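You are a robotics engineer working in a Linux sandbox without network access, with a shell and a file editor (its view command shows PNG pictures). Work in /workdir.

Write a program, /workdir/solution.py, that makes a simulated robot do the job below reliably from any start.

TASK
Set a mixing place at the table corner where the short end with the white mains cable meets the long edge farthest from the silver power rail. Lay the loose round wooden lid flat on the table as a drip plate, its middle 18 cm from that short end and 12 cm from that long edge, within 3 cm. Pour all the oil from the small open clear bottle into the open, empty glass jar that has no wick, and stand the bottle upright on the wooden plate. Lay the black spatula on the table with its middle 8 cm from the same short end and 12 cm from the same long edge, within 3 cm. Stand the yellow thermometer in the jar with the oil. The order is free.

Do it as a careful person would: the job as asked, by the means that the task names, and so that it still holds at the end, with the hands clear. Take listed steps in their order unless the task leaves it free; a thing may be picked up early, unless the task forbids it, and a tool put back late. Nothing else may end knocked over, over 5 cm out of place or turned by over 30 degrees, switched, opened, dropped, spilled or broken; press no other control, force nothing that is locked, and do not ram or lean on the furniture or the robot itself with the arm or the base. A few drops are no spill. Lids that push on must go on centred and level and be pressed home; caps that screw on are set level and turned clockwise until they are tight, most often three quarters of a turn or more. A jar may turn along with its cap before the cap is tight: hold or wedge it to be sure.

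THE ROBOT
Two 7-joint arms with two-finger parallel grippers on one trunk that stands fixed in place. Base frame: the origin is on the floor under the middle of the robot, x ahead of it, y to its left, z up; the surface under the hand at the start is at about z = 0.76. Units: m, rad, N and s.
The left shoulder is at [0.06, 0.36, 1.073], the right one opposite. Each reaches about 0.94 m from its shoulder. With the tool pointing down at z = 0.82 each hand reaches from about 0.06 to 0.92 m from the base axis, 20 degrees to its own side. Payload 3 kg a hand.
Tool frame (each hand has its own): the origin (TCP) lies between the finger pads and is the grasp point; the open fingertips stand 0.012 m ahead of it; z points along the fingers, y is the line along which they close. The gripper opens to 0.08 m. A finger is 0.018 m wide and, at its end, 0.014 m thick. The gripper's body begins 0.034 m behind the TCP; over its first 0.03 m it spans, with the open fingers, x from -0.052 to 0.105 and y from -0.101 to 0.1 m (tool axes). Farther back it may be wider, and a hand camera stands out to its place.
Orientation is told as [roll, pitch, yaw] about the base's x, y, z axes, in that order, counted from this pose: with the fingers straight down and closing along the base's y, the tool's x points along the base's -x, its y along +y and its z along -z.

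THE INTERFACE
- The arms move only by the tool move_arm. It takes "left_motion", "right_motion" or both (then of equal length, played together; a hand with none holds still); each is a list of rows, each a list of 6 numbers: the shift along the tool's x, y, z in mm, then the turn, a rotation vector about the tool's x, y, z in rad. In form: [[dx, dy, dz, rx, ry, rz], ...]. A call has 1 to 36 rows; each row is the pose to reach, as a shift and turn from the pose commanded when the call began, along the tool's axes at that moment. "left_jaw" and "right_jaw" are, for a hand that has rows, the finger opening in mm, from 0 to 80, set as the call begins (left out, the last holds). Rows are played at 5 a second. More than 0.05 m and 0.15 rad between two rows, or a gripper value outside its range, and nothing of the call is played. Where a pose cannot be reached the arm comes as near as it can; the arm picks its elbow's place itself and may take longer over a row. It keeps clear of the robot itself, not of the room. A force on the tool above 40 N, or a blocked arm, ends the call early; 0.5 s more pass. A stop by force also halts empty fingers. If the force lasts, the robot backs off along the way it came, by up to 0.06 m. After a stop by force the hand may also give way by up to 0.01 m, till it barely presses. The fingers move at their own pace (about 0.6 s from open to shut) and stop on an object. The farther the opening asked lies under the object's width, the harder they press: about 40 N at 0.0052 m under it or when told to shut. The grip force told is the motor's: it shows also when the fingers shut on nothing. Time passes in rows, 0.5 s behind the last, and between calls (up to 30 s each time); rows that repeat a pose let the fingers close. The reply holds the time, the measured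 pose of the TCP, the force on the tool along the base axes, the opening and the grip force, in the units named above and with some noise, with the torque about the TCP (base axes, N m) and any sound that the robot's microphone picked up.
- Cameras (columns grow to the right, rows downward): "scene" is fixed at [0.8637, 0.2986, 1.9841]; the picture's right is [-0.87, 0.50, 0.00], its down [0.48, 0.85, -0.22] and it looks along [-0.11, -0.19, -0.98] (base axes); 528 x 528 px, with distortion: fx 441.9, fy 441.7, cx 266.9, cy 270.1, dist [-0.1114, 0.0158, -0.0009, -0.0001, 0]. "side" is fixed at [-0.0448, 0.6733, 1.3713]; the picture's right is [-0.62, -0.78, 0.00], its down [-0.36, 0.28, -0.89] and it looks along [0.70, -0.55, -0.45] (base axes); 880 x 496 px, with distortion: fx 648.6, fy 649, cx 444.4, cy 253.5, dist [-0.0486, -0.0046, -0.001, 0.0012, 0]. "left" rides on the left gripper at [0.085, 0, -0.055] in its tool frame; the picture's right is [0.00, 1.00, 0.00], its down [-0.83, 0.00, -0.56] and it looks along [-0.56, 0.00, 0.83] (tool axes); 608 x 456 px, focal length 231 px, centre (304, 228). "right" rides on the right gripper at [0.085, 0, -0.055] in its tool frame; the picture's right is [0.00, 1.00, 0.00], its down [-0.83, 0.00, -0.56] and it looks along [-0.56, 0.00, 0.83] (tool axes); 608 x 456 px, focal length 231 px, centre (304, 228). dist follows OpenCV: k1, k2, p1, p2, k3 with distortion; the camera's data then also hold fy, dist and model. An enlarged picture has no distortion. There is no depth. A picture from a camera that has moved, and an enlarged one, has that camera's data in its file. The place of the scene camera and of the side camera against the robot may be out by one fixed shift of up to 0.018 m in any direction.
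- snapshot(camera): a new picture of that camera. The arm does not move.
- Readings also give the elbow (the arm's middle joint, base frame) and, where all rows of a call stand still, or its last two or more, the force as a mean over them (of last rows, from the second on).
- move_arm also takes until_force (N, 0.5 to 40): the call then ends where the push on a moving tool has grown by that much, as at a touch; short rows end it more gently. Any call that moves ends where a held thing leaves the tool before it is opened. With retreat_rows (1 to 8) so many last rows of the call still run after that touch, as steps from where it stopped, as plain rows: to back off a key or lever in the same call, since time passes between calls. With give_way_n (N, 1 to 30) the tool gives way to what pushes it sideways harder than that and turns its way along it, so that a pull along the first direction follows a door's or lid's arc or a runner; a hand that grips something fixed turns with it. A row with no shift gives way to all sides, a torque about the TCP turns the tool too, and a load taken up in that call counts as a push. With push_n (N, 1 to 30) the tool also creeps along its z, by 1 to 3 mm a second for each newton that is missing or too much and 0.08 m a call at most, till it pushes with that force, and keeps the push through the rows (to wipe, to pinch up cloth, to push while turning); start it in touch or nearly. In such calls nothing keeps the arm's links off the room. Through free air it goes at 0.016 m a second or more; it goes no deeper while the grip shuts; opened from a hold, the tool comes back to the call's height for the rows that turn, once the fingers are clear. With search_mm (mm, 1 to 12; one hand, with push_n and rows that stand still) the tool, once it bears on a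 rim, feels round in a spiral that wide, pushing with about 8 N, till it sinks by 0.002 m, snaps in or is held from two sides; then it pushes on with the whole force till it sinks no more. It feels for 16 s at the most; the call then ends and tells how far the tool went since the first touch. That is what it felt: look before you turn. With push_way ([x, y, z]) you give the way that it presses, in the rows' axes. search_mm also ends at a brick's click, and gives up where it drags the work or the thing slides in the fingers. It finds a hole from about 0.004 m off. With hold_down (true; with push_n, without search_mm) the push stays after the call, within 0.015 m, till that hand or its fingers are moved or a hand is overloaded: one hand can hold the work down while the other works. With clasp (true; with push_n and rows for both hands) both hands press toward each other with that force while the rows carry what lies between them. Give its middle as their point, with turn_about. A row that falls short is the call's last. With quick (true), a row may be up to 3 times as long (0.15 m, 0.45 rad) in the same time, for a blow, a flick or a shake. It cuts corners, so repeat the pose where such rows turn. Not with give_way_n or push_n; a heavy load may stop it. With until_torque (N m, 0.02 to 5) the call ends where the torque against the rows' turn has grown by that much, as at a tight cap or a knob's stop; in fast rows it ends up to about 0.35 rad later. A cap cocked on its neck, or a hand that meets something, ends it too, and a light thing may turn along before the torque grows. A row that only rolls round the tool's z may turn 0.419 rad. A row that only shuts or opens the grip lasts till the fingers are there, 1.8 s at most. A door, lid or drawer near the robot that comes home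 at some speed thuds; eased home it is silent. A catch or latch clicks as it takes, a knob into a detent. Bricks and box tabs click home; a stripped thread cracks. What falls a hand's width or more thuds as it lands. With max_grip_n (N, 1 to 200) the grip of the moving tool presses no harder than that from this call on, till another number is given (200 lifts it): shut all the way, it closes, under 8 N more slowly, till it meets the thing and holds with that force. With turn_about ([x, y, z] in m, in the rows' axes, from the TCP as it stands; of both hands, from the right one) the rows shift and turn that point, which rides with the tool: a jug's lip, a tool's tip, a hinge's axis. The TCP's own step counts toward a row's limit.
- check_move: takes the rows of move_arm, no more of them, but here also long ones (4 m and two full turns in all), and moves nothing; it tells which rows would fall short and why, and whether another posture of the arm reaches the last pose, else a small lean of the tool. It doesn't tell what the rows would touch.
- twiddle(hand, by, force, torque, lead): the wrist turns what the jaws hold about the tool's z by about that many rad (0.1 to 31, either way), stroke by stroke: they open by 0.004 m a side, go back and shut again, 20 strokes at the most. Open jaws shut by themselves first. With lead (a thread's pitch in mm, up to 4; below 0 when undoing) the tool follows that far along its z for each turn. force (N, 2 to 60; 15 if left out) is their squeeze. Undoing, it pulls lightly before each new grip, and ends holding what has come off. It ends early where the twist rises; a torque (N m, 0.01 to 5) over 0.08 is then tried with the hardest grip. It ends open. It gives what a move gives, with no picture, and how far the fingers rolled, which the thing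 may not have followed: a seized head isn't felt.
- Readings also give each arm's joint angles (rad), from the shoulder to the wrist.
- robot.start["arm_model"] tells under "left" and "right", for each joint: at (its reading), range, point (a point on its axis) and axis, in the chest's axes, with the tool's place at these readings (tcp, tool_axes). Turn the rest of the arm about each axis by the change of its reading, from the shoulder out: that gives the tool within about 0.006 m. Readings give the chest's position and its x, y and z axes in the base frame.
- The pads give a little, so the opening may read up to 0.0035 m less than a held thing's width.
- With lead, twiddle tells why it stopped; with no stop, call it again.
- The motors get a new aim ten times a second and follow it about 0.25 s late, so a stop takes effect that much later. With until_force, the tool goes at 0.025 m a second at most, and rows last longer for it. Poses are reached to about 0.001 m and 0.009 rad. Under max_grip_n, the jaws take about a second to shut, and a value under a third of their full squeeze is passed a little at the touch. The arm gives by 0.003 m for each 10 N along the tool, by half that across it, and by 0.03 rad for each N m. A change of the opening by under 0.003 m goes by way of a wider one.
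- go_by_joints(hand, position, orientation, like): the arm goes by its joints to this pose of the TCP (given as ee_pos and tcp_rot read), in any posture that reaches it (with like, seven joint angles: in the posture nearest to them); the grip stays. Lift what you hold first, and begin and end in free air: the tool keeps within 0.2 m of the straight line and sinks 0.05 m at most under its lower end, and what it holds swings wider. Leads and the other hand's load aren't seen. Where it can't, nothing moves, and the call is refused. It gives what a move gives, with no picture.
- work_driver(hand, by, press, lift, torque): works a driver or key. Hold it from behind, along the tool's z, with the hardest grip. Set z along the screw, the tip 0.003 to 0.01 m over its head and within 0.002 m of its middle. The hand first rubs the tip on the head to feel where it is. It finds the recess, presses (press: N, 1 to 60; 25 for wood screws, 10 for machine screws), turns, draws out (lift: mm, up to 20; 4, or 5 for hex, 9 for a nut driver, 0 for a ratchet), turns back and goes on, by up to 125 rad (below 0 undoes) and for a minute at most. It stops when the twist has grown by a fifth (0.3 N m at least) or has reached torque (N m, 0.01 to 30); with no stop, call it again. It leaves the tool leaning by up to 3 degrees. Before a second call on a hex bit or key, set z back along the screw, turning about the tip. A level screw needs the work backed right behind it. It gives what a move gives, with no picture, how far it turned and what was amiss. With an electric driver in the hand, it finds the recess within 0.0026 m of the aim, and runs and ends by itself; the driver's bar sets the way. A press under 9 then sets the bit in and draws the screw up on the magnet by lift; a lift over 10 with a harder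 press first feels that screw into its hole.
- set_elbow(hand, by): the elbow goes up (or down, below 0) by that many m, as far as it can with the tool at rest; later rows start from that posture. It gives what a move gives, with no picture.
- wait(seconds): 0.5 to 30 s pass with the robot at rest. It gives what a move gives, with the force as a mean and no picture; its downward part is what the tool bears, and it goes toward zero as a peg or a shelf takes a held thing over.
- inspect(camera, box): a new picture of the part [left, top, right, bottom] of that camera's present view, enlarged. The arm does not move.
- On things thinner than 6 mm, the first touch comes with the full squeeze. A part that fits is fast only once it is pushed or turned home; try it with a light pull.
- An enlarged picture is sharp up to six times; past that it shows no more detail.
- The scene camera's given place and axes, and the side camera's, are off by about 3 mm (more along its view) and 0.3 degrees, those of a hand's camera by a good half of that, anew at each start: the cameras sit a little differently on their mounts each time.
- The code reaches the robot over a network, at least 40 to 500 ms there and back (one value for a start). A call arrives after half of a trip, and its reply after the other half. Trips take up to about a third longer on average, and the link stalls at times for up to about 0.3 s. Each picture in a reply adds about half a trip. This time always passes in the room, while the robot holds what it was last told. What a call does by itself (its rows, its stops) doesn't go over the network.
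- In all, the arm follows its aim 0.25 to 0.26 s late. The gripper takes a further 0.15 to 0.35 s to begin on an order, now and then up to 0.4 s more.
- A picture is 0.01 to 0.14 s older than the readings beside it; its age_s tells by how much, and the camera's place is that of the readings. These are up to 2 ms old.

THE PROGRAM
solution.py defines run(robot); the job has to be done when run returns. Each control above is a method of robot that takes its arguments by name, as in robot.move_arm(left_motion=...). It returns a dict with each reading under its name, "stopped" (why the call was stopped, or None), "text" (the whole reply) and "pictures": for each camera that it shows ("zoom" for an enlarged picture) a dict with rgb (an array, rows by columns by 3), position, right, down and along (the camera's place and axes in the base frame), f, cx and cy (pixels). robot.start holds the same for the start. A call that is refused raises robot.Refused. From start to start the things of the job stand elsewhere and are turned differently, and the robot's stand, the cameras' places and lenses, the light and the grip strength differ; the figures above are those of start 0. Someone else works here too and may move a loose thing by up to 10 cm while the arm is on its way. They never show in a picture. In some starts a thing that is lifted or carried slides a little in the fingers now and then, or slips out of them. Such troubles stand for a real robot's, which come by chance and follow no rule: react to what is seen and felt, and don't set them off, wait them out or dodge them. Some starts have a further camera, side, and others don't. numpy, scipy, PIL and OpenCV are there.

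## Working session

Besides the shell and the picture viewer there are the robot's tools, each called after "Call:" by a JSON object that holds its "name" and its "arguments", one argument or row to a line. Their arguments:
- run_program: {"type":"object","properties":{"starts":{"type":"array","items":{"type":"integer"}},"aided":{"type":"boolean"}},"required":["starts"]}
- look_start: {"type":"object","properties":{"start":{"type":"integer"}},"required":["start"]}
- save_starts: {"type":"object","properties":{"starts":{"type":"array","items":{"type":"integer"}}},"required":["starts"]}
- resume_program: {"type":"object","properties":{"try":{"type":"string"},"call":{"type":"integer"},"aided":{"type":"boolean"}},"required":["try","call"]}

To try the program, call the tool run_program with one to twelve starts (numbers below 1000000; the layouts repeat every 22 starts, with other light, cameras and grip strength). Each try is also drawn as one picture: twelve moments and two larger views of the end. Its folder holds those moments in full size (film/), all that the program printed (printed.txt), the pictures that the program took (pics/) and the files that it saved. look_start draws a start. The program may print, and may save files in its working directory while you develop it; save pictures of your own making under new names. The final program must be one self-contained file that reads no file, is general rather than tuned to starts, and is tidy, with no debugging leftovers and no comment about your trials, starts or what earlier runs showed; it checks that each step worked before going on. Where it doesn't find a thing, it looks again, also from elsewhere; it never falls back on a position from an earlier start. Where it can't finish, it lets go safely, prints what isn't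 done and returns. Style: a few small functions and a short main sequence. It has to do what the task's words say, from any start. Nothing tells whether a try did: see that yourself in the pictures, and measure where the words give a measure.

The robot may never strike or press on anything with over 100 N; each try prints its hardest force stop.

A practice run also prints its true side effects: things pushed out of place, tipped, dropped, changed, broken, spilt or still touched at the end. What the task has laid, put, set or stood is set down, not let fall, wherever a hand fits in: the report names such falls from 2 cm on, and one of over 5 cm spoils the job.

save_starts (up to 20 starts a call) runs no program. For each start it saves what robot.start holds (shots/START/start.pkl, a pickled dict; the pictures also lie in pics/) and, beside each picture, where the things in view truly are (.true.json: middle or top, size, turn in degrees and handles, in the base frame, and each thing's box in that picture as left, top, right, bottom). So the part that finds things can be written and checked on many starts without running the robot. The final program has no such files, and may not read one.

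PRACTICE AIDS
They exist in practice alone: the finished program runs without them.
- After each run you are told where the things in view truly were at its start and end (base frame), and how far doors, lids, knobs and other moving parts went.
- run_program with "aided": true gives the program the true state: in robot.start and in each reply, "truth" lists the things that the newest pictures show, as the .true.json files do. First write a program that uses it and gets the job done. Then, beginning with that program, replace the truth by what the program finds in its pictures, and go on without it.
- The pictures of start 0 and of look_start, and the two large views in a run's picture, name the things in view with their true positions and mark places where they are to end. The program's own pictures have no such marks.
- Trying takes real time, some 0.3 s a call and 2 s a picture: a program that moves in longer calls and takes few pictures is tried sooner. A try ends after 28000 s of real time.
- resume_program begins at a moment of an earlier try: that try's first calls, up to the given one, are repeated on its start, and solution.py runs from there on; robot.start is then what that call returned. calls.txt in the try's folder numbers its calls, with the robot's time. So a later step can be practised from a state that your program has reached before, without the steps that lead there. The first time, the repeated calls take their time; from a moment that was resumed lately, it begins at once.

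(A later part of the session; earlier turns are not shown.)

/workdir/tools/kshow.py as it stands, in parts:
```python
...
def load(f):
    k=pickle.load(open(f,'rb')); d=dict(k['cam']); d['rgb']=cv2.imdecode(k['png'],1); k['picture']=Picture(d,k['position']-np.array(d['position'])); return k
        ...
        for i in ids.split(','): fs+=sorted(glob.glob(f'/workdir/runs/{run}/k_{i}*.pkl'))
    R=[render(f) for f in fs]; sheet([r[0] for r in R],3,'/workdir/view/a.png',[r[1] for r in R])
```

```bash
cd /workdir; cmp solution.py scratch/solution_v1.py && echo same; ls runs/024_start100 runs/024_start100/film; python3 - <<'E'
import numpy as np, json, glob
t=[x for x in json.load(open(glob.glob('/workdir/shots/0/pics/*scene*.true.json')[0])) if 'table' in x['name']] if isinstance(json.load(open(glob.glob('/workdir/shots/0/pics/*scene*.true.json')[0])),list) else json.load(open(glob.glob('/workdir/shots/0/pics/*scene*.true.json')[0]))
print(str(t)[:400])
# start: table top xy, table turn, lid, spatula, bottle, jar, thermometer (true end values from the run report)
R={100:((1.132,.381),-135,(.405,-.039),(.334,-.105),(.405,-.037),(.501,.088),(.485,.074)),
101:((1.132,.381),-135,(.407,-.036),(.336,-.104),(.406,-.039),(.573,.044),(.556,.031)),
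102:((1.132,.381),-135,(.408,-.037),(.337,-.106),(.409,-.037),(.468,.11),(.448,.105)),
103:((1.132,.381),-135,(.404,-.035),(.333,-.101),(.405,-.033),(.467,.103),(.457,.084)),
104:((1.167,.417),-135,(.434,-.002),(.363,-.072),(.432,-.005),(.52,.149),(.505,.134)),
105:((1.202,.452),-135,(.476,.036),(.402,-.036),(.473,.033),(.531,.216),(.524,.197)),
106:((1.167,.417),-135,(.437,-.002),(.367,-.076),(.435,-.003),(.501,.108),(.496,.088)),
107:((.781,.67),-90,(.561,-.143),(.57,-.24),(.563,-.143),(.508,.006),(.495,-.01)),
108:((1.202,.452),-135,(.472,.033),(.404,-.043),(.471,.032),(.511,.146),(.506,.126)),
109:((1.167,.417),-135,(.437,.003),(.364,-.067),(.432,-.005),(.505,.157),(.493,.139))}
for s,(top,yaw,lid,sp,bo,jar,th) in R.items():
    a=np.radians(yaw)+np.pi; u=np.array([np.cos(a),np.sin(a)]); v=np.array([u[1],-u[0]]); c=np.array(top)-0.99*u-0.341*v
    f=lambda p:np.array([(p-c)@u,(p-c)@v])*100
    print(s,'lid',f(lid).round(1),'spatula',f(sp).round(1),'cm; miss',round(np.linalg.norm(f(lid)-[18,12]),1),round(np.linalg.norm(f(sp)-[8,12]),1),'bottle off plate middle mm',round(1000*np.hypot(*np.subtract(lid,bo))),'thermometer-jar mm',round(1000*np.hypot(*np.subtract(jar,th))))
E
```

```text
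same
runs/024_start100:
calls.txt
film
film.png
pics
printed.txt
solution.py

runs/024_start100/film:
00_0s.png
01_23s.png
02_47s.png
03_66s.png
04_83s.png
05_107s.png
06_130s.png
07_158s.png
08_190s.png
09_228s.png
10_268s.png
11_302s.png
{'time_s': 0.0, 'things': [{'name': 'wooden lid', 'centre': [0.643, -0.163, 0.771], 'size': [0.074, 0.074, 0.017], 'yaw': -135.0, 'tilt': 0, 'foot_top_z': [0.762, 0.779], 'box': [240, 172, 265, 196]}, {'name': 'class table', 'top': [1.167, 0.417, 0.76], 'size': [1.92, 0.639], 'yaw': -135.0}, {'name': 'oil bottle', 'centre': [0.746, 0.004, 0.805], 'size': [0.049, 0.049, 0.091], 'yaw': -43.0, 'tilt'
100 lid [17.9 12.4] spatula [ 8.2 12. ] cm; miss 0.4 0.2 bottle off plate middle mm 2 thermometer-jar mm 21
101 lid [18.2 12.3] spatula [ 8.4 12.1] cm; miss 0.4 0.4 bottle off plate middle mm 3 thermometer-jar mm 21
102 lid [18.2 12.5] spatula [ 8.3 12.3] cm; miss 0.5 0.5 bottle off plate middle mm 1 thermometer-jar mm 21
103 lid [18.1 12. ] spatula [ 8.4 11.7] cm; miss 0.1 0.5 bottle off plate middle mm 2 thermometer-jar mm 21
104 lid [17.5 11.9] spatula [ 7.6 11.8] cm; miss 0.5 0.5 bottle off plate middle mm 4 thermometer-jar mm 21
105 lid [18.2 12.2] spatula [ 7.9 12. ] cm; miss 0.3 0.1 bottle off plate middle mm 4 thermometer-jar mm 20
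106 lid [17.8 12.1] spatula [ 7.6 12.4] cm; miss 0.3 0.6 bottle off plate middle mm 2 thermometer-jar mm 21
107 lid [17.7 12.1] spatula [ 8. 13.] cm; miss 0.3 1.0 bottle off plate middle mm 2 thermometer-jar mm 21
108 lid [17.8 12.1] spatula [ 7.6 12.7] cm; miss 0.3 0.8 bottle off plate middle mm 1 thermometer-jar mm 21
109 lid [18.1 11.8] spatula [ 8.  11.5] cm; miss 0.3 0.5 bottle off plate middle mm 9 thermometer-jar mm 22
```

View /workdir/runs/024_start104/film.png

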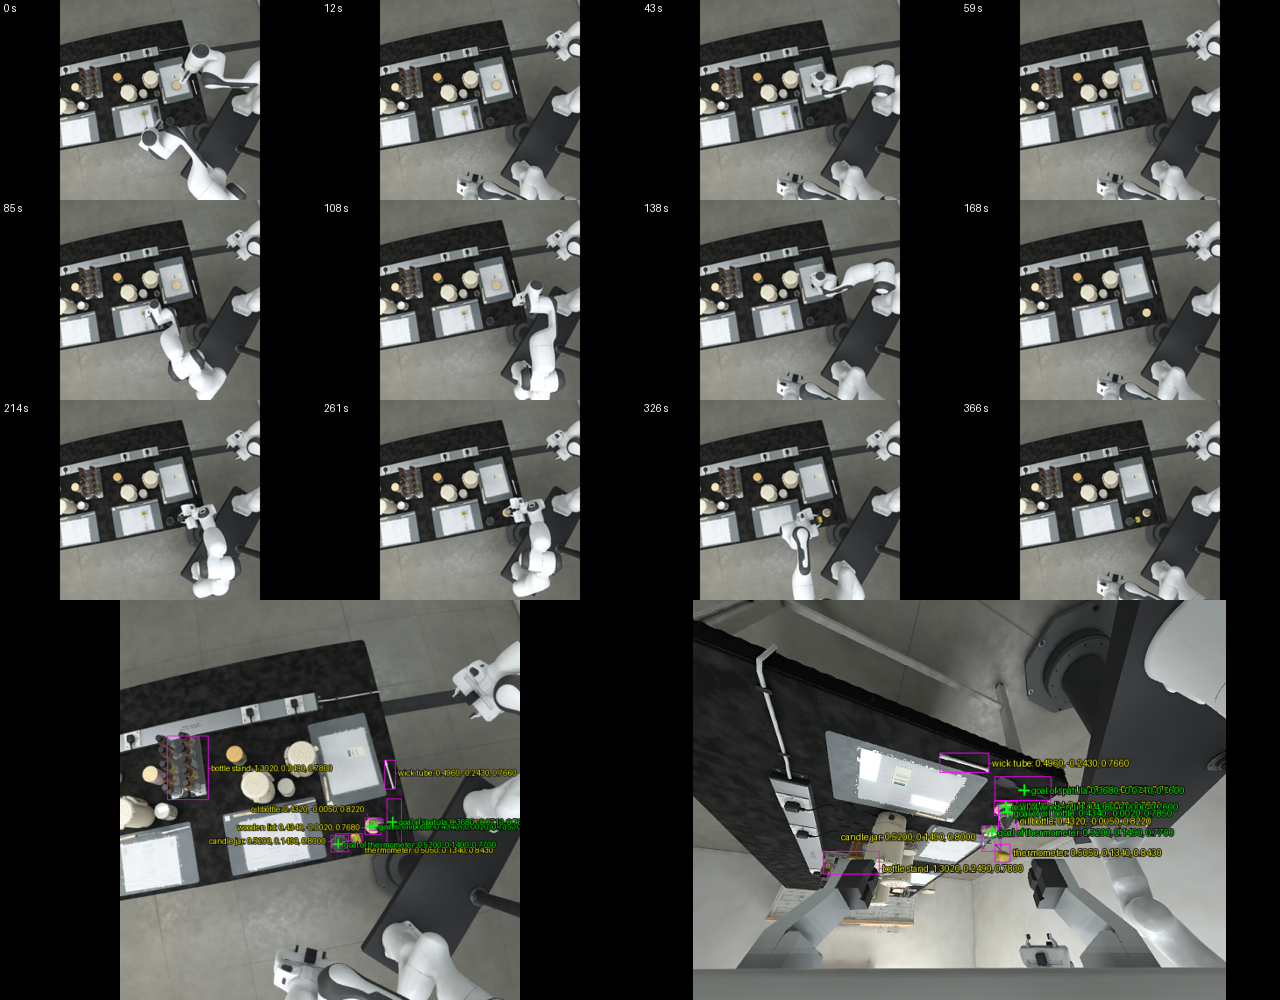

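```bash
cd /workdir; ls runs/024_start100/pics | grep png | tr '\n' ' '; echo; grep -n -B6 -A12 " wait" runs/024_start100/calls.txt | cut -d: -f2- | tr '\n' ';'; cat runs/024_start100/pics/$(ls runs/024_start100/pics | grep json | tail -1) | head -c 600
```

```text
000_left.png 000_right.png 000_scene.png 000_side.png 008_scene.png 009_zoom.png 014_zoom.png 017_zoom.png 019_zoom.png 023_zoom.png 024_zoom.png 035_zoom.png 040_zoom.png 046_zoom.png 048_zoom.png 051_zoom.png 055_zoom.png 056_zoom.png 057_zoom.png 058_zoom.png 069_zoom.png 074_zoom.png 079_zoom.png 082_zoom.png 084_zoom.png 088_zoom.png 089_zoom.png 094_zoom.png 095_zoom.png 099_zoom.png 100_zoom.png 103_zoom.png 106_zoom.png 113_zoom.png 114_zoom.png 115_zoom.png 116_zoom.png 120_zoom.png 121_zoom.png 130_zoom.png 134_zoom.png 135_zoom.png 136_zoom.png 137_zoom.png 138_zoom.png 143_zoom.png 145_zoom.png 148_zoom.png 151_zoom.png 152_zoom.png 156_zoom.png 157_zoom.png 158_zoom.png 159_zoom.png 173_zoom.png 174_zoom.png 175_zoom.png 177_zoom.png 178_zoom.png 
81-81 175.6 s move_arm;82-82 175.8 s inspect;83-83 179.4 s move_arm;84-84 179.7 s inspect;85-85 185.8 s move_arm;86-86 190.1 s move_arm;87 200.8 s wait;88-88 207.5 s move_arm;89-89 207.8 s inspect;90-90 208.8 s inspect;91-91 209.2 s inspect;92-92 209.7 s inspect;93-93 210.6 s check_move;94-94 214.3 s move_arm;95-95 214.5 s inspect;96-96 215.5 s inspect;97-97 216.3 s check_move;98-98 218.0 s move_arm;99-99 219.1 s move_arm;{"position": [0.3858, -0.5926, 1.1423], "right": [-0.9406, 0.3395, -0.0012], "down": [0.1975, 0.5502, 0.8113], "along": [0.2761, 0.7629, -0.5847], "f": 1332.6, "cx": -10.6, "cy": -40.4, "age_s": 0.099}
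```

```bash
cd /workdir; cat > tools/ends.py <<'E'
import sys,glob,json,cv2,numpy as np
tiles=[]
for d in sorted(glob.glob('/workdir/runs/'+sys.argv[1]+'*')):
    Z=[(f,json.load(open(f[:-4]+'.json'))) for f in sorted(glob.glob(d+'/pics/*_zoom.png'))]
    hold=[f for f,j in Z if j['position'][2]<1.02 and -0.97<j['along'][2]<-0.78 and f.endswith('png') and j['f']>300]
    ends=[f for f,j in Z if 1.05<j['position'][2]<1.3][-2:]
    row=[]
    def fit(f,lab,w=260,h=230):
        im=cv2.imread(f); s=max(w/im.shape[1],h/im.shape[0]); im=cv2.resize(im,None,fx=s,fy=s,interpolation=cv2.INTER_AREA)
        y,x=(im.shape[0]-h)//2,(im.shape[1]-w)//2; im=im[y:y+h,x:x+w].copy(); cv2.putText(im,lab,(4,16),0,0.5,(0,255,255),1); return im
    low=[(f,j) for f,j in Z if 0.9<j['position'][2]<1.01 and -0.96<j['along'][2]<-0.8]
    tiles.append((d,low,ends,fit))
    print(d[-3:],[(f[-12:-9],round(j['position'][2],2),round(j['along'][2],2),round(j['f'])) for f,j in low][-7:])
E
python3 tools/ends.py 024_start10 | cut -c1-260 | head -4
```

```text
100 [('100', 0.97, -0.88, 266), ('103', 0.97, -0.88, 256), ('106', 0.94, -0.89, 563), ('113', 0.97, -0.89, 256), ('114', 0.97, -0.89, 256), ('120', 0.98, -0.88, 255), ('145', 0.9, -0.9, 231)]
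101 [('094', 0.97, -0.88, 264), ('098', 0.97, -0.88, 256), ('100', 0.94, -0.89, 548), ('107', 0.97, -0.89, 256), ('108', 0.97, -0.89, 256), ('114', 0.97, -0.88, 256), ('139', 0.9, -0.9, 231)]
102 [('096', 0.98, -0.89, 275), ('100', 0.98, -0.89, 258), ('102', 0.95, -0.89, 619), ('109', 0.98, -0.89, 258), ('110', 0.98, -0.88, 258), ('116', 0.98, -0.88, 258), ('144', 0.91, -0.9, 231)]
103 [('099', 0.97, -0.88, 266), ('102', 0.97, -0.88, 257), ('105', 0.94, -0.89, 557), ('112', 0.97, -0.88, 257), ('113', 0.97, -0.88, 257), ('119', 0.98, -0.88, 256), ('144', 0.9, -0.9, 231)]
```

```bash
cd /workdir; cat > tools/ends.py <<'E'
import sys,glob,json,cv2,numpy as np
def fit(f,lab,box,w=300,h=240):
    im=cv2.imread(f); H,W=im.shape[:2]; im=im[int(box[1]*H):int(box[3]*H),int(box[0]*W):int(box[2]*W)]
    s=max(w/im.shape[1],h/im.shape[0])+1e-3; im=cv2.resize(im,None,fx=s,fy=s,interpolation=cv2.INTER_CUBIC)
    y,x=(im.shape[0]-h)//2,(im.shape[1]-w)//2; im=im[y:y+h,x:x+w].copy(); cv2.putText(im,lab,(4,16),0,0.5,(0,255,255),1); return im
cols=[]
for d in sorted(glob.glob('/workdir/runs/'+sys.argv[1]+'*')):
    Z=[(f,json.load(open(f[:-4]+'.json'))) for f in sorted(glob.glob(d+'/pics/*_zoom.png'))]
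    low=[(f,j) for f,j in Z if 0.9<j['position'][2]<1.01 and -0.96<j['along'][2]<-0.8]
    k=max(i for i,(f,j) in enumerate(low) if j['f']>450 and j['position'][2]<0.965)
    end=[f for f,j in Z if 1.05<j['position'][2]<1.3 and j['position'][1]>0.3][-1]
    cols.append(np.vstack([fit(low[k+1][0],d[-3:]+' after pour',(.2,.2,.8,.85)),fit(end,d[-3:]+' end',(0,0,1,1))]))
while len(cols)%5: cols.append(cols[0]*0)
cv2.imwrite('/workdir/view/a.png',np.vstack([np.hstack(cols[i:i+5]) for i in range(0,len(cols),5)]))
E
python3 tools/ends.py 024_start10
```

```text
(no output)
```

View /workdir/view/a.png

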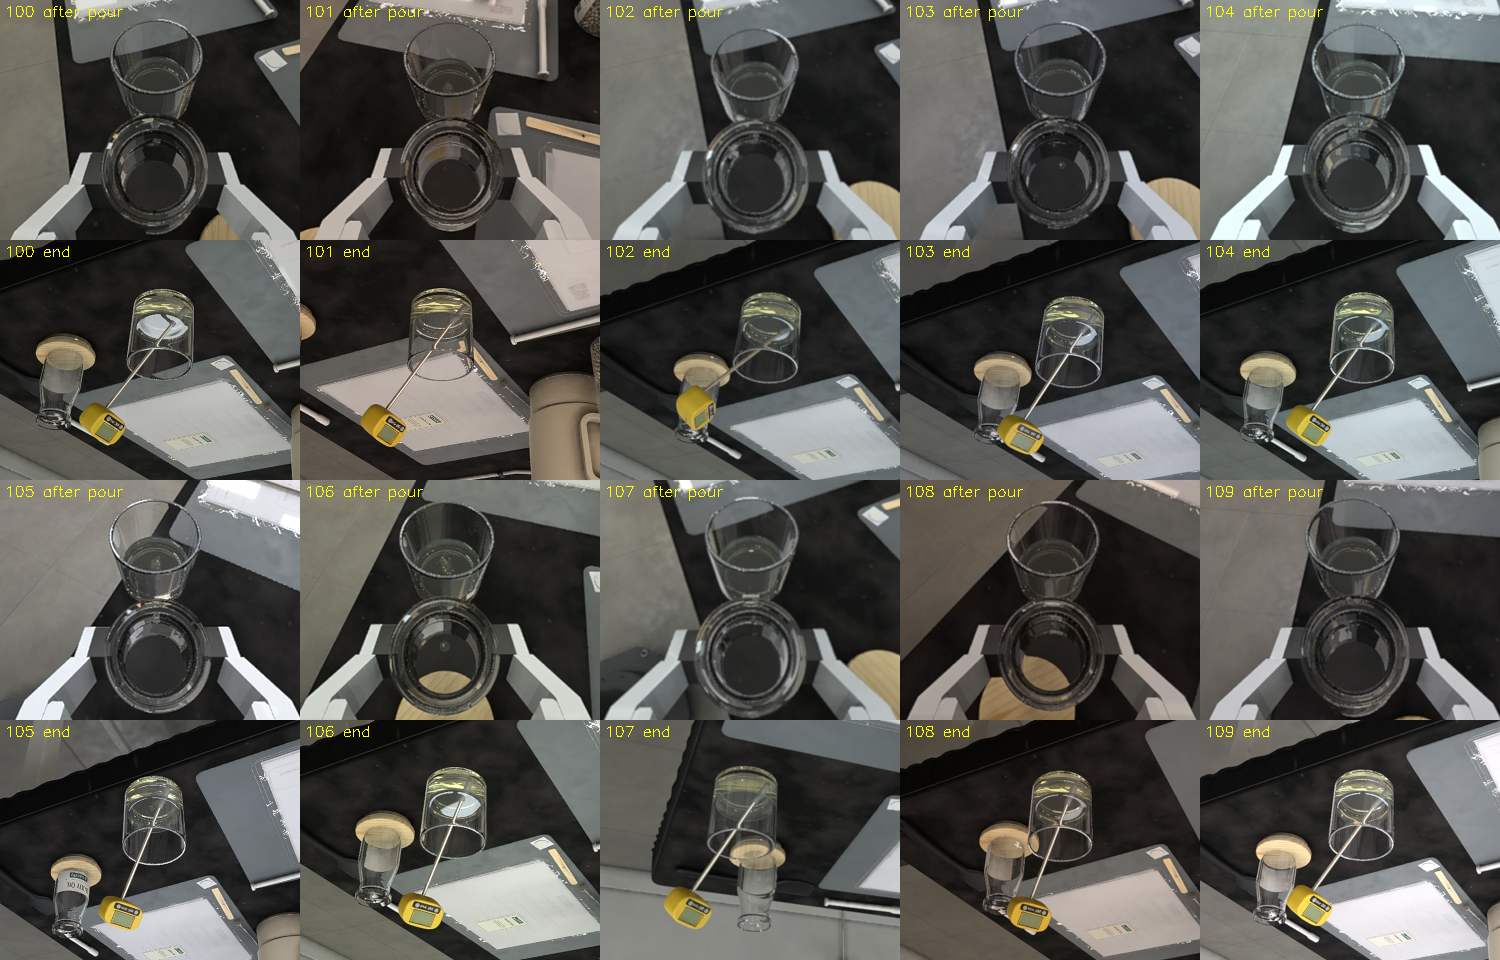

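Call:
{"name": "run_program", "arguments": {
  "starts": [110,111,112,113,114,115,116,117,118,119,120,121],
  "aided": false
}}

```text
start 110: the program ran to its end; ended at 281 s after 144 calls; force stops 0; side effects: none; picture: runs/025_start110/film.png
truly, at the start (base frame, m): wooden lid middle [0.643, -0.163, 0.771], turned -135.0 degrees; class table top [1.167, 0.417, 0.76], turned -135.0 degrees; oil bottle middle [0.746, 0.004, 0.805], turned -43.0 degrees; candle jar middle [0.47, 0.146, 0.8], turned 145.0 degrees; spatula middle [0.62, 0.166, 0.765], turned -45.0 degrees; thermometer middle [0.701, 0.26, 0.775], turned -135.0 degrees; jar top [0.47, 0.146, 0.77], turned 145.0 degrees; bottle stand middle [1.203, 0.217, 0.78], turned 147.0 degrees; melter lid middle [0.839, -0.065, 0.938], turned -127.0 degrees; melter handle middle [0.848, 0.005, 0.875], turned to 0.0 degrees (shut 0.0, open 132.0); melter handle middle [0.904, -0.037, 0.875], turned to 0.0 degrees (shut 0.0, open 132.0); laminated guide middle [0.689, -0.195, 0.762], turned -44.0 degrees; laminated menu middle [0.686, -0.194, 0.761], turned -43.0 degrees; work mat middle [0.698, -0.194, 0.76], turned -43.0 degrees; care card middle [0.681, -0.248, 0.762], turned -43.0 degrees; probe cap middle [0.649, 0.312, 0.766], turned -135.0 degrees
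truly, at the end (base frame, m): wooden lid middle [0.437, -0.002, 0.768], turned -140.0 degrees; class table top [1.167, 0.417, 0.76], turned -135.0 degrees; oil bottle middle [0.44, -0.002, 0.822], turned 16.0 degrees; candle jar middle [0.47, 0.147, 0.8], turned 144.0 degrees; spatula middle [0.364, -0.075, 0.764], turned 133.0 degrees; thermometer middle [0.457, 0.13, 0.843], turned 136.0 degrees; jar top [0.47, 0.147, 0.77], turned 144.0 degrees; bottle stand middle [1.203, 0.217, 0.78], turned 147.0 degrees; wick tube middle [0.496, -0.243, 0.766], turned -132.0 degrees
truly, parts that move: melter handle turns from 0 (shut) to 132 (open) degrees: 0 at the start, 0 to 0 on the way, 0 at the end; melter handle turns from 0 (shut) to 132 (open) degrees: 0 at the start, 0 to 0 on the way, 0 at the end; melter heat switch turns from 0 (shut) to 14 (open) degrees: -0 at the start, -0 to -0 on the way, -0 at the end; melter handle turns from 0 (shut) to 132 (open) degrees: 0 at the start, 0 to 0 on the way, 0 at the end; power button slides from 0 (shut) to 1 (open) mm: -0 at the start, -0 to -0 on the way, -0 at the end; unit button slides from 0 (shut) to 1 (open) mm: -0 at the start, -0 to -0 on the way, -0 at the end; melter handle turns from 0 (shut) to 132 (open) degrees: 0 at the start, 0 to 0 on the way, 0 at the end
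The mixing place is set.

start 111: the program ran to its end; ended at 296 s after 145 calls; force stops 0; side effects: none; picture: runs/025_start111/film.png
truly, at the start (base frame, m): wooden lid middle [0.714, -0.162, 0.771], turned -135.0 degrees; class table top [1.238, 0.417, 0.76], turned -135.0 degrees; oil bottle middle [0.817, 0.004, 0.805], turned -43.0 degrees; candle jar middle [0.592, 0.053, 0.8], turned -36.0 degrees; spatula middle [0.691, 0.172, 0.765], turned -45.0 degrees; thermometer middle [0.772, 0.26, 0.775], turned -135.0 degrees; jar top [0.592, 0.053, 0.77], turned -36.0 degrees; bottle stand middle [1.34, 0.192, 0.78], turned -135.0 degrees
truly, at the end (base frame, m): wooden lid middle [0.51, -0.001, 0.768], turned 157.0 degrees; class table top [1.238, 0.417, 0.76], turned -135.0 degrees; oil bottle middle [0.508, -0.002, 0.822], turned 4.0 degrees; candle jar middle [0.592, 0.055, 0.8], turned -36.0 degrees; spatula middle [0.438, -0.076, 0.764], turned -47.0 degrees; thermometer middle [0.594, 0.035, 0.843], turned 179.0 degrees; jar top [0.592, 0.055, 0.77], turned -36.0 degrees; bottle stand middle [1.34, 0.192, 0.78], turned -135.0 degrees
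truly, parts that move: melter handle turns from 0 (shut) to 132 (open) degrees: 0 at the start, 0 to 0 on the way, 0 at the end; melter heat switch turns from 0 (shut) to 14 (open) degrees: -0 at the start, -0 to -0 on the way, -0 at the end; power button slides from 0 (shut) to 1 (open) mm: -0 at the start, -0 to -0 on the way, -0 at the end; unit button slides from 0 (shut) to 1 (open) mm: -0 at the start, -0 to -0 on the way, -0 at the end; melter handle turns from 0 (shut) to 132 (open) degrees: 0 at the start, 0 to 0 on the way, 0 at the end; melter handle turns from 0 (shut) to 132 (open) degrees: 0 at the start, 0 to 0 on the way, 0 at the end; melter handle turns from 0 (shut) to 132 (open) degrees: 0 at the start, 0 to 0 on the way, 0 at the end
The mixing place is set.

start 112: the program ran to its end; ended at 294 s after 143 calls; force stops 0; side effects: none; picture: runs/025_start112/film.png
truly, at the start (base frame, m): wooden lid middle [0.679, -0.198, 0.771], turned -135.0 degrees; class table top [1.202, 0.382, 0.76], turned -135.0 degrees; oil bottle middle [0.781, -0.031, 0.805], turned -43.0 degrees; candle jar middle [0.539, 0.132, 0.8], turned 63.0 degrees; spatula middle [0.671, 0.139, 0.765], turned -45.0 degrees; thermometer middle [0.737, 0.225, 0.775], turned -135.0 degrees; jar top [0.539, 0.132, 0.77], turned 63.0 degrees; bottle stand middle [1.273, 0.161, 0.78], turned 134.0 degrees; melter lid middle [0.875, -0.1, 0.938], turned -127.0 degrees; wick tube middle [0.531, -0.279, 0.766], turned -132.0 degrees
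truly, at the end (base frame, m): wooden lid middle [0.474, -0.034, 0.768], turned -142.0 degrees; class table top [1.202, 0.382, 0.76], turned -135.0 degrees; oil bottle middle [0.476, -0.034, 0.822], turned 33.0 degrees; candle jar middle [0.54, 0.132, 0.8], turned 63.0 degrees; spatula middle [0.404, -0.107, 0.764], turned -48.0 degrees; thermometer middle [0.521, 0.122, 0.843], turned 108.0 degrees; jar top [0.54, 0.132, 0.77], turned 63.0 degrees; bottle stand middle [1.273, 0.161, 0.78], turned 134.0 degrees; wick tube middle [0.531, -0.279, 0.766], turned -132.0 degrees
truly, parts that move: melter handle turns from 0 (shut) to 132 (open) degrees: 0 at the start, 0 to 0 on the way, 0 at the end; melter heat switch turns from 0 (shut) to 14 (open) degrees: -0 at the start, -0 to -0 on the way, -0 at the end; power button slides from 0 (shut) to 1 (open) mm: -0 at the start, -0 to -0 on the way, -0 at the end; unit button slides from 0 (shut) to 1 (open) mm: -0 at the start, -0 to -0 on the way, -0 at the end; melter handle turns from 0 (shut) to 132 (open) degrees: 0 at the start, 0 to 0 on the way, 0 at the end; melter handle turns from 0 (shut) to 132 (open) degrees: 0 at the start, 0 to 0 on the way, 0 at the end; melter handle turns from 0 (shut) to 132 (open) degrees: 0 at the start, 0 to 0 on the way, 0 at the end
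The mixing place is set.

start 113: the program ran to its end; ended at 309 s after 145 calls; force stops 0; side effects: none; picture: runs/025_start113/film.png
truly, at the start (base frame, m): wooden lid middle [0.608, -0.198, 0.771], turned -135.0 degrees; class table top [1.132, 0.382, 0.76], turned -135.0 degrees; oil bottle middle [0.53, 0.073, 0.805], turned 114.0 degrees; candle jar middle [0.459, 0.127, 0.8], turned -123.0 degrees; spatula middle [0.588, 0.124, 0.765], turned -45.0 degrees; thermometer middle [0.666, 0.225, 0.775], turned -135.0 degrees; jar top [0.459, 0.127, 0.77], turned -123.0 degrees; bottle stand middle [1.234, 0.156, 0.78], turned -135.0 degrees; melter lid middle [0.804, -0.1, 0.938], turned -127.0 degrees; wick tube middle [0.461, -0.279, 0.766], turned -132.0 degrees
truly, at the end (base frame, m): wooden lid middle [0.403, -0.039, 0.768], turned -141.0 degrees; class table top [1.132, 0.382, 0.76], turned -135.0 degrees; oil bottle middle [0.403, -0.043, 0.822], turned 84.0 degrees; candle jar middle [0.459, 0.127, 0.8], turned -123.0 degrees; spatula middle [0.334, -0.109, 0.764], turned 168.0 degrees; thermometer middle [0.44, 0.117, 0.843], turned 119.0 degrees; jar top [0.459, 0.127, 0.77], turned -123.0 degrees; bottle stand middle [1.234, 0.156, 0.78], turned -135.0 degrees; wick tube middle [0.461, -0.279, 0.766], turned -132.0 degrees
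truly, parts that move: melter handle turns from 0 (shut) to 132 (open) degrees: 0 at the start, 0 to 0 on the way, 0 at the end; melter heat switch turns from 0 (shut) to 14 (open) degrees: -0 at the start, -0 to -0 on the way, -0 at the end; power button slides from 0 (shut) to 1 (open) mm: -0 at the start, -0 to -0 on the way, -0 at the end; unit button slides from 0 (shut) to 1 (open) mm: -0 at the start, -0 to -0 on the way, -0 at the end; melter handle turns from 0 (shut) to 132 (open) degrees: 0 at the start, 0 to 0 on the way, 0 at the end; melter handle turns from 0 (shut) to 132 (open) degrees: 0 at the start, 0 to 0 on the way, 0 at the end
The spatula has to wait: no free way to grasp the spatula.
The mixing place is set.

start 114: the program ran to its end; ended at 255 s after 139 calls; force stops 0; side effects: none; picture: runs/025_start114/film.png
truly, at the start (base frame, m): wooden lid middle [0.643, -0.163, 0.771], turned -135.0 degrees; class table top [1.167, 0.417, 0.76], turned -135.0 degrees; oil bottle middle [0.746, 0.004, 0.805], turned -43.0 degrees; candle jar middle [0.482, 0.154, 0.8], turned -11.0 degrees; spatula middle [0.606, 0.196, 0.765], turned -45.0 degrees; thermometer middle [0.701, 0.26, 0.775], turned -135.0 degrees; jar top [0.482, 0.154, 0.77], turned -11.0 degrees; bottle stand middle [1.186, 0.213, 0.78], turned 141.0 degrees; melter lid middle [0.839, -0.065, 0.938], turned -127.0 degrees; probe cap middle [0.649, 0.312, 0.766], turned -135.0 degrees; melter handle middle [0.848, 0.005, 0.875], turned to 0.0 degrees (shut 0.0, open 132.0); melter handle middle [0.904, -0.037, 0.875], turned to 0.0 degrees (shut 0.0, open 132.0); wick sticker middle [0.644, 0.022, 0.762], turned -121.0 degrees; sticker backing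 middle [0.644, 0.023, 0.761], turned -121.0 degrees; laminated guide middle [0.689, -0.195, 0.762], turned -44.0 degrees; laminated menu middle [0.686, -0.194, 0.761], turned -43.0 degrees
truly, at the end (base frame, m): wooden lid middle [0.439, -0.002, 0.768], turned -140.0 degrees; class table top [1.167, 0.417, 0.76], turned -135.0 degrees; oil bottle middle [0.447, 0.008, 0.822], turned 24.0 degrees; candle jar middle [0.481, 0.154, 0.8], turned -9.0 degrees; spatula middle [0.369, -0.066, 0.764], turned -47.0 degrees; thermometer middle [0.478, 0.133, 0.843], turned 170.0 degrees; jar top [0.481, 0.154, 0.77], turned -9.0 degrees; bottle stand middle [1.186, 0.213, 0.78], turned 141.0 degrees; wick tube middle [0.496, -0.243, 0.766], turned -132.0 degrees
truly, parts that move: melter handle turns from 0 (shut) to 132 (open) degrees: 0 at the start, 0 to 0 on the way, 0 at the end; melter handle turns from 0 (shut) to 132 (open) degrees: 0 at the start, 0 to 0 on the way, 0 at the end; melter handle turns from 0 (shut) to 132 (open) degrees: 0 at the start, 0 to 0 on the way, 0 at the end; melter heat switch turns from 0 (shut) to 14 (open) degrees: -0 at the start, -0 to -0 on the way, -0 at the end; power button slides from 0 (shut) to 1 (open) mm: -0 at the start, -0 to -0 on the way, -0 at the end; unit button slides from 0 (shut) to 1 (open) mm: -0 at the start, -0 to -0 on the way, -0 at the end; melter handle turns from 0 (shut) to 132 (open) degrees: 0 at the start, 0 to 0 on the way, 0 at the end
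The mixing place is set.

start 115: the program ran to its end; ended at 303 s after 139 calls; force stops 0; side effects: none; picture: runs/025_start115/film.png
truly, at the start (base frame, m): wooden lid middle [0.643, -0.163, 0.771], turned -135.0 degrees; class table top [1.167, 0.417, 0.76], turned -135.0 degrees; oil bottle middle [0.746, 0.004, 0.805], turned -43.0 degrees; candle jar middle [0.503, 0.149, 0.8], turned -98.0 degrees; spatula middle [0.617, 0.171, 0.765], turned -45.0 degrees; thermometer middle [0.701, 0.26, 0.775], turned -135.0 degrees; jar top [0.503, 0.149, 0.77], turned -98.0 degrees; bottle stand middle [1.215, 0.237, 0.78], turned -53.0 degrees; probe cap middle [0.649, 0.312, 0.766], turned -135.0 degrees; melter lid middle [0.839, -0.065, 0.938], turned -127.0 degrees; melter lid middle [0.925, 0.15, 0.938], turned 124.0 degrees; laminated guide middle [0.765, 0.297, 0.761], turned -134.0 degrees; laminated menu middle [0.768, 0.295, 0.762], turned -134.0 degrees; work mat middle [0.778, 0.283, 0.76], turned -135.0 degrees
truly, at the end (base frame, m): wooden lid middle [0.438, 0.003, 0.768], turned -143.0 degrees; class table top [1.167, 0.417, 0.76], turned -135.0 degrees; oil bottle middle [0.437, 0.002, 0.822], turned 16.0 degrees; candle jar middle [0.504, 0.149, 0.8], turned -98.0 degrees; spatula middle [0.369, -0.071, 0.764], turned -48.0 degrees; thermometer middle [0.495, 0.13, 0.843], turned 154.0 degrees; jar top [0.504, 0.149, 0.77], turned -98.0 degrees; bottle stand middle [1.215, 0.237, 0.78], turned -53.0 degrees; wick tube middle [0.496, -0.243, 0.766], turned -132.0 degrees
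truly, parts that move: melter heat switch turns from 0 (shut) to 14 (open) degrees: -0 at the start, -0 to -0 on the way, -0 at the end; melter handle turns from 0 (shut) to 132 (open) degrees: 0 at the start, 0 to 0 on the way, 0 at the end; power button slides from 0 (shut) to 1 (open) mm: -0 at the start, -0 to -0 on the way, -0 at the end; unit button slides from 0 (shut) to 1 (open) mm: -0 at the start, -0 to -0 on the way, -0 at the end; melter handle turns from 0 (shut) to 132 (open) degrees: 0 at the start, 0 to 0 on the way, 0 at the end; melter handle turns from 0 (shut) to 132 (open) degrees: 0 at the start, 0 to 0 on the way, 0 at the end; melter handle turns from 0 (shut) to 132 (open) degrees: 0 at the start, 0 to 0 on the way, 0 at the end
The mixing place is set.

start 116: the program ran to its end; ended at 308 s after 146 calls; force stops 0; side effects: none; picture: runs/025_start116/film.png
truly, at the start (base frame, m): wooden lid middle [0.644, -0.233, 0.771], turned -135.0 degrees; class table top [1.167, 0.346, 0.76], turned -135.0 degrees; oil bottle middle [0.592, 0.022, 0.805], turned 71.0 degrees; candle jar middle [0.506, 0.079, 0.8], turned -42.0 degrees; spatula middle [0.621, 0.095, 0.765], turned -45.0 degrees; thermometer middle [0.702, 0.19, 0.775], turned -135.0 degrees; jar top [0.506, 0.079, 0.77], turned -42.0 degrees; bottle stand middle [1.178, 0.171, 0.78], turned 130.0 degrees; melter lid middle [0.839, -0.136, 0.938], turned -127.0 degrees; melter lid middle [0.925, 0.08, 0.938], turned 124.0 degrees; melter handle middle [0.848, -0.066, 0.875], turned to 0.0 degrees (shut 0.0, open 132.0); laminated menu middle [0.686, -0.264, 0.761], turned -43.0 degrees; laminated guide middle [0.689, -0.266, 0.762], turned -44.0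 degrees; work mat middle [0.698, -0.265, 0.76], turned -43.0 degrees; probe cap middle [0.649, 0.242, 0.766], turned -135.0 degrees; wick tube middle [0.496, -0.314, 0.766], turned -132.0 degrees
truly, at the end (base frame, m): wooden lid middle [0.436, -0.07, 0.768], turned -139.0 degrees; class table top [1.167, 0.346, 0.76], turned -135.0 degrees; oil bottle middle [0.434, -0.077, 0.822], turned 41.0 degrees; candle jar middle [0.506, 0.079, 0.8], turned -42.0 degrees; spatula middle [0.363, -0.144, 0.764], turned -83.0 degrees; thermometer middle [0.495, 0.062, 0.843], turned 144.0 degrees; jar top [0.506, 0.079, 0.77], turned -42.0 degrees; bottle stand middle [1.178, 0.171, 0.78], turned 130.0 degrees; wick tube middle [0.496, -0.314, 0.766], turned -132.0 degrees
truly, parts that move: melter handle turns from 0 (shut) to 132 (open) degrees: 0 at the start, 0 to 0 on the way, 0 at the end; melter heat switch turns from 0 (shut) to 14 (open) degrees: -0 at the start, -0 to -0 on the way, -0 at the end; power button slides from 0 (shut) to 1 (open) mm: -0 at the start, -0 to -0 on the way, -0 at the end; unit button slides from 0 (shut) to 1 (open) mm: -0 at the start, -0 to -0 on the way, -0 at the end; melter handle turns from 0 (shut) to 132 (open) degrees: 0 at the start, 0 to 0 on the way, 0 at the end; melter handle turns from 0 (shut) to 132 (open) degrees: 0 at the start, 0 to 0 on the way, 0 at the end
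The spatula has to wait: no free way to grasp the spatula.
The mixing place is set.

start 117: the program ran to its end; ended at 292 s after 147 calls; force stops 0; side effects: none; picture: runs/025_start117/film.png
truly, at the start (base frame, m): wooden lid middle [0.643, -0.163, 0.771], turned -135.0 degrees; class table top [1.167, 0.417, 0.76], turned -135.0 degrees; oil bottle middle [0.746, 0.004, 0.805], turned -43.0 degrees; candle jar middle [0.514, 0.103, 0.8], turned -4.0 degrees; spatula middle [0.637, 0.166, 0.765], turned -45.0 degrees; thermometer middle [0.701, 0.26, 0.775], turned -135.0 degrees; jar top [0.514, 0.103, 0.77], turned -4.0 degrees; bottle stand middle [1.249, 0.248, 0.78], turned -50.0 degrees; melter lid middle [0.839, -0.065, 0.938], turned -127.0 degrees; probe cap middle [0.649, 0.312, 0.766], turned -135.0 degrees; laminated menu middle [0.686, -0.194, 0.761], turned -43.0 degrees; laminated guide middle [0.689, -0.195, 0.762], turned -44.0 degrees; work mat middle [0.698, -0.194, 0.76], turned -43.0 degrees; care card middle [0.681, -0.248, 0.762], turned -43.0 degrees; wick tube middle [0.496, -0.243, 0.766], turned -132.0 degrees; laminated guide middle [0.765, 0.297, 0.761], turned -134.0 degrees
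truly, at the end (base frame, m): wooden lid middle [0.441, -0.004, 0.768], turned -140.0 degrees; class table top [1.167, 0.417, 0.76], turned -135.0 degrees; oil bottle middle [0.446, 0.001, 0.822], turned 1.0 degrees; candle jar middle [0.514, 0.103, 0.8], turned -4.0 degrees; spatula middle [0.37, -0.073, 0.764], turned -47.0 degrees; thermometer middle [0.506, 0.084, 0.843], turned 149.0 degrees; jar top [0.514, 0.103, 0.77], turned -4.0 degrees; bottle stand middle [1.249, 0.248, 0.78], turned -50.0 degrees; wick tube middle [0.496, -0.243, 0.766], turned -132.0 degrees
truly, parts that move: melter handle turns from 0 (shut) to 132 (open) degrees: 0 at the start, 0 to 0 on the way, 0 at the end; melter heat switch turns from 0 (shut) to 14 (open) degrees: -0 at the start, -0 to -0 on the way, -0 at the end; power button slides from 0 (shut) to 1 (open) mm: -0 at the start, -0 to -0 on the way, -0 at the end; unit button slides from 0 (shut) to 1 (open) mm: -0 at the start, -0 to -0 on the way, -0 at the end; melter handle turns from 0 (shut) to 132 (open) degrees: 0 at the start, 0 to 0 on the way, 0 at the end; melter handle turns from 0 (shut) to 132 (open) degrees: 0 at the start, 0 to 0 on the way, 0 at the end; melter handle turns from 0 (shut) to 132 (open) degrees: 0 at the start, 0 to 0 on the way, 0 at the end
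The mixing place is set.

start 118: the program ran to its end; ended at 255 s after 143 calls; force stops 0; side effects: none; picture: runs/025_start118/film.png
truly, at the start (base frame, m): wooden lid middle [0.643, -0.163, 0.771], turned -135.0 degrees; class table top [1.167, 0.417, 0.76], turned -135.0 degrees; oil bottle middle [0.746, 0.004, 0.805], turned -43.0 degrees; candle jar middle [0.616, 0.08, 0.8], turned 41.0 degrees; spatula middle [0.637, 0.166, 0.765], turned -45.0 degrees; thermometer middle [0.702, 0.26, 0.775], turned -135.0 degrees; jar top [0.616, 0.08, 0.77], turned 41.0 degrees; bottle stand middle [1.224, 0.209, 0.78], turned -48.0 degrees; melter lid middle [0.839, -0.065, 0.938], turned -127.0 degrees; wick tube middle [0.496, -0.244, 0.766], turned -132.0 degrees; probe cap middle [0.649, 0.312, 0.766], turned -135.0 degrees
truly, at the end (base frame, m): wooden lid middle [0.437, 0.002, 0.768], turned -140.0 degrees; class table top [1.167, 0.417, 0.76], turned -135.0 degrees; oil bottle middle [0.438, 0.004, 0.822], turned 17.0 degrees; candle jar middle [0.616, 0.08, 0.8], turned 42.0 degrees; spatula middle [0.358, -0.063, 0.764], turned -47.0 degrees; thermometer middle [0.595, 0.076, 0.843], turned 105.0 degrees; jar top [0.616, 0.08, 0.77], turned 42.0 degrees; bottle stand middle [1.224, 0.209, 0.78], turned -48.0 degrees; wick tube middle [0.496, -0.244, 0.766], turned -132.0 degrees
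truly, parts that move: melter handle turns from 0 (shut) to 132 (open) degrees: 0 at the start, 0 to 0 on the way, 0 at the end; melter heat switch turns from 0 (shut) to 14 (open) degrees: -0 at the start, -0 to -0 on the way, -0 at the end; power button slides from 0 (shut) to 1 (open) mm: -0 at the start, -0 to -0 on the way, -0 at the end; unit button slides from 0 (shut) to 1 (open) mm: -0 at the start, -0 to -0 on the way, -0 at the end; melter handle turns from 0 (shut) to 132 (open) degrees: 0 at the start, 0 to 0 on the way, 0 at the end; melter handle turns from 0 (shut) to 132 (open) degrees: 0 at the start, 0 to 0 on the way, 0 at the end; melter handle turns from 0 (shut) to 132 (open) degrees: 0 at the start, 0 to 0 on the way, 0 at the end
The mixing place is set.

start 119: the program ran to its end; ended at 284 s after 143 calls; force stops 0; side effects: none; picture: runs/025_start119/film.png
truly, at the start (base frame, m): wooden lid middle [0.714, -0.162, 0.771], turned -135.0 degrees; class table top [1.238, 0.417, 0.76], turned -135.0 degrees; oil bottle middle [0.829, 0.012, 0.805], turned 142.0 degrees; candle jar middle [0.565, 0.173, 0.8], turned -105.0 degrees; spatula middle [0.708, 0.166, 0.765], turned -45.0 degrees; thermometer middle [0.772, 0.26, 0.775], turned -135.0 degrees; jar top [0.565, 0.173, 0.77], turned -105.0 degrees; bottle stand middle [1.34, 0.192, 0.78], turned -135.0 degrees; probe cap middle [0.72, 0.312, 0.766], turned -135.0 degrees; wick tube middle [0.567, -0.243, 0.766], turned -132.0 degrees; melter lid middle [0.91, -0.065, 0.938], turned -127.0 degrees
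truly, at the end (base frame, m): wooden lid middle [0.51, -0.004, 0.768], turned -129.0 degrees; class table top [1.238, 0.417, 0.76], turned -135.0 degrees; oil bottle middle [0.51, -0.005, 0.822], turned -158.0 degrees; candle jar middle [0.565, 0.173, 0.8], turned -105.0 degrees; spatula middle [0.442, -0.077, 0.764], turned 133.0 degrees; thermometer middle [0.56, 0.153, 0.843], turned 164.0 degrees; jar top [0.565, 0.173, 0.77], turned -105.0 degrees; bottle stand middle [1.34, 0.192, 0.78], turned -135.0 degrees
truly, parts that move: melter heat switch turns from 0 (shut) to 14 (open) degrees: -0 at the start, -0 to -0 on the way, -0 at the end; melter handle turns from 0 (shut) to 132 (open) degrees: 0 at the start, 0 to 0 on the way, 0 at the end; power button slides from 0 (shut) to 1 (open) mm: -0 at the start, -0 to -0 on the way, -0 at the end; unit button slides from 0 (shut) to 1 (open) mm: -0 at the start, -0 to -0 on the way, -0 at the end; melter handle turns from 0 (shut) to 132 (open) degrees: 0 at the start, 0 to 0 on the way, 0 at the end; melter handle turns from 0 (shut) to 132 (open) degrees: 0 at the start, 0 to 0 on the way, 0 at the end; melter handle turns from 0 (shut) to 132 (open) degrees: 0 at the start, 0 to 0 on the way, 0 at the end
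The mixing place is set.

start 120: the program ran to its end; ended at 301 s after 144 calls; force stops 0; side effects: none; picture: runs/025_start120/film.png
truly, at the start (base frame, m): wooden lid middle [0.643, -0.163, 0.771], turned -135.0 degrees; class table top [1.167, 0.417, 0.76], turned -135.0 degrees; oil bottle middle [0.746, 0.004, 0.805], turned -43.0 degrees; candle jar middle [0.559, 0.111, 0.8], turned 60.0 degrees; spatula middle [0.605, 0.201, 0.765], turned -45.0 degrees; thermometer middle [0.701, 0.26, 0.775], turned -135.0 degrees; jar top [0.559, 0.111, 0.77], turned 60.0 degrees; bottle stand middle [1.239, 0.212, 0.78], turned -60.0 degrees; melter lid middle [0.839, -0.065, 0.938], turned -127.0 degrees; care card middle [0.681, -0.248, 0.762], turned -43.0 degrees; laminated guide middle [0.689, -0.195, 0.762], turned -44.0 degrees; laminated menu middle [0.686, -0.194, 0.761], turned -43.0 degrees; work mat middle [0.698, -0.194, 0.76], turned -43.0 degrees; wick tube middle [0.496, -0.243, 0.766], turned -132.0 degrees; melter handle middle [0.848, 0.005, 0.875], turned to 0.0 degrees (shut 0.0, open 132.0); melter heat switch middle [0.812, -0.101, 0.784], turned to -0.0 degrees (shut 0.0, open 14.0)
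truly, at the end (base frame, m): wooden lid middle [0.441, 0.001, 0.768], turned -140.0 degrees; class table top [1.167, 0.417, 0.76], turned -135.0 degrees; oil bottle middle [0.441, 0.0, 0.822], turned 1.0 degrees; candle jar middle [0.559, 0.111, 0.8], turned 60.0 degrees; spatula middle [0.374, -0.069, 0.764], turned 134.0 degrees; thermometer middle [0.542, 0.1, 0.843], turned 121.0 degrees; jar top [0.559, 0.111, 0.77], turned 60.0 degrees; bottle stand middle [1.239, 0.212, 0.78], turned -60.0 degrees; wick tube middle [0.496, -0.243, 0.766], turned -132.0 degrees
truly, parts that move: melter handle turns from 0 (shut) to 132 (open) degrees: 0 at the start, 0 to 0 on the way, 0 at the end; melter heat switch turns from 0 (shut) to 14 (open) degrees: -0 at the start, -0 to -0 on the way, -0 at the end; melter handle turns from 0 (shut) to 132 (open) degrees: 0 at the start, 0 to 0 on the way, 0 at the end; melter handle turns from 0 (shut) to 132 (open) degrees: 0 at the start, 0 to 0 on the way, 0 at the end; melter handle turns from 0 (shut) to 132 (open) degrees: 0 at the start, 0 to 0 on the way, 0 at the end; unit button slides from 0 (shut) to 1 (open) mm: -0 at the start, -0 to -0 on the way, -0 at the end; power button slides from 0 (shut) to 1 (open) mm: -0 at the start, -0 to -0 on the way, -0 at the end
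The mixing place is set.

start 121: the program ran to its end; ended at 264 s after 143 calls; force stops 0; side effects: none; picture: runs/025_start121/film.png
truly, at the start (base frame, m): wooden lid middle [0.679, -0.127, 0.771], turned -135.0 degrees; class table top [1.202, 0.452, 0.76], turned -135.0 degrees; oil bottle middle [0.781, 0.039, 0.805], turned -43.0 degrees; candle jar middle [0.547, 0.144, 0.8], turned 177.0 degrees; spatula middle [0.67, 0.194, 0.765], turned -45.0 degrees; thermometer middle [0.737, 0.296, 0.775], turned -135.0 degrees; jar top [0.547, 0.144, 0.77], turned 177.0 degrees; bottle stand middle [1.141, 0.327, 0.78], turned 43.0 degrees; melter lid middle [0.875, -0.029, 0.938], turned -127.0 degrees; wick tube middle [0.531, -0.208, 0.766], turned -132.0 degrees; laminated menu middle [0.721, -0.158, 0.761], turned -43.0 degrees; laminated guide middle [0.725, -0.16, 0.762], turned -44.0 degrees; care card middle [0.717, -0.212, 0.762], turned -43.0 degrees; work mat middle [0.733, -0.159, 0.76], turned -43.0 degrees; probe cap middle [0.685, 0.348, 0.766], turned -135.0 degrees; wick holder middle [0.735, 0.009, 0.762], turned -48.0 degrees
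truly, at the end (base frame, m): wooden lid middle [0.449, 0.005, 0.768], turned -127.0 degrees; class table top [1.202, 0.452, 0.76], turned -135.0 degrees; oil bottle middle [0.451, 0.003, 0.822], turned 29.0 degrees; candle jar middle [0.548, 0.145, 0.8], turned 177.0 degrees; spatula middle [0.378, -0.068, 0.764], turned -48.0 degrees; thermometer middle [0.54, 0.127, 0.843], turned 154.0 degrees; jar top [0.548, 0.145, 0.77], turned 177.0 degrees; bottle stand middle [1.141, 0.327, 0.78], turned 43.0 degrees
truly, parts that move: melter handle turns from 0 (shut) to 132 (open) degrees: 0 at the start, 0 to 0 on the way, 0 at the end; melter heat switch turns from 0 (shut) to 14 (open) degrees: -0 at the start, -0 to -0 on the way, -0 at the end; power button slides from 0 (shut) to 1 (open) mm: -0 at the start, -0 to -0 on the way, -0 at the end; unit button slides from 0 (shut) to 1 (open) mm: -0 at the start, -0 to -0 on the way, -0 at the end; melter handle turns from 0 (shut) to 132 (open) degrees: 0 at the start, 0 to 0 on the way, 0 at the end; melter handle turns from 0 (shut) to 132 (open) degrees: 0 at the start, 0 to 0 on the way, 0 at the end; melter handle turns from 0 (shut) to 132 (open) degrees: 0 at the start, 0 to 0 on the way, 0 at the end
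The mixing place is set.
```

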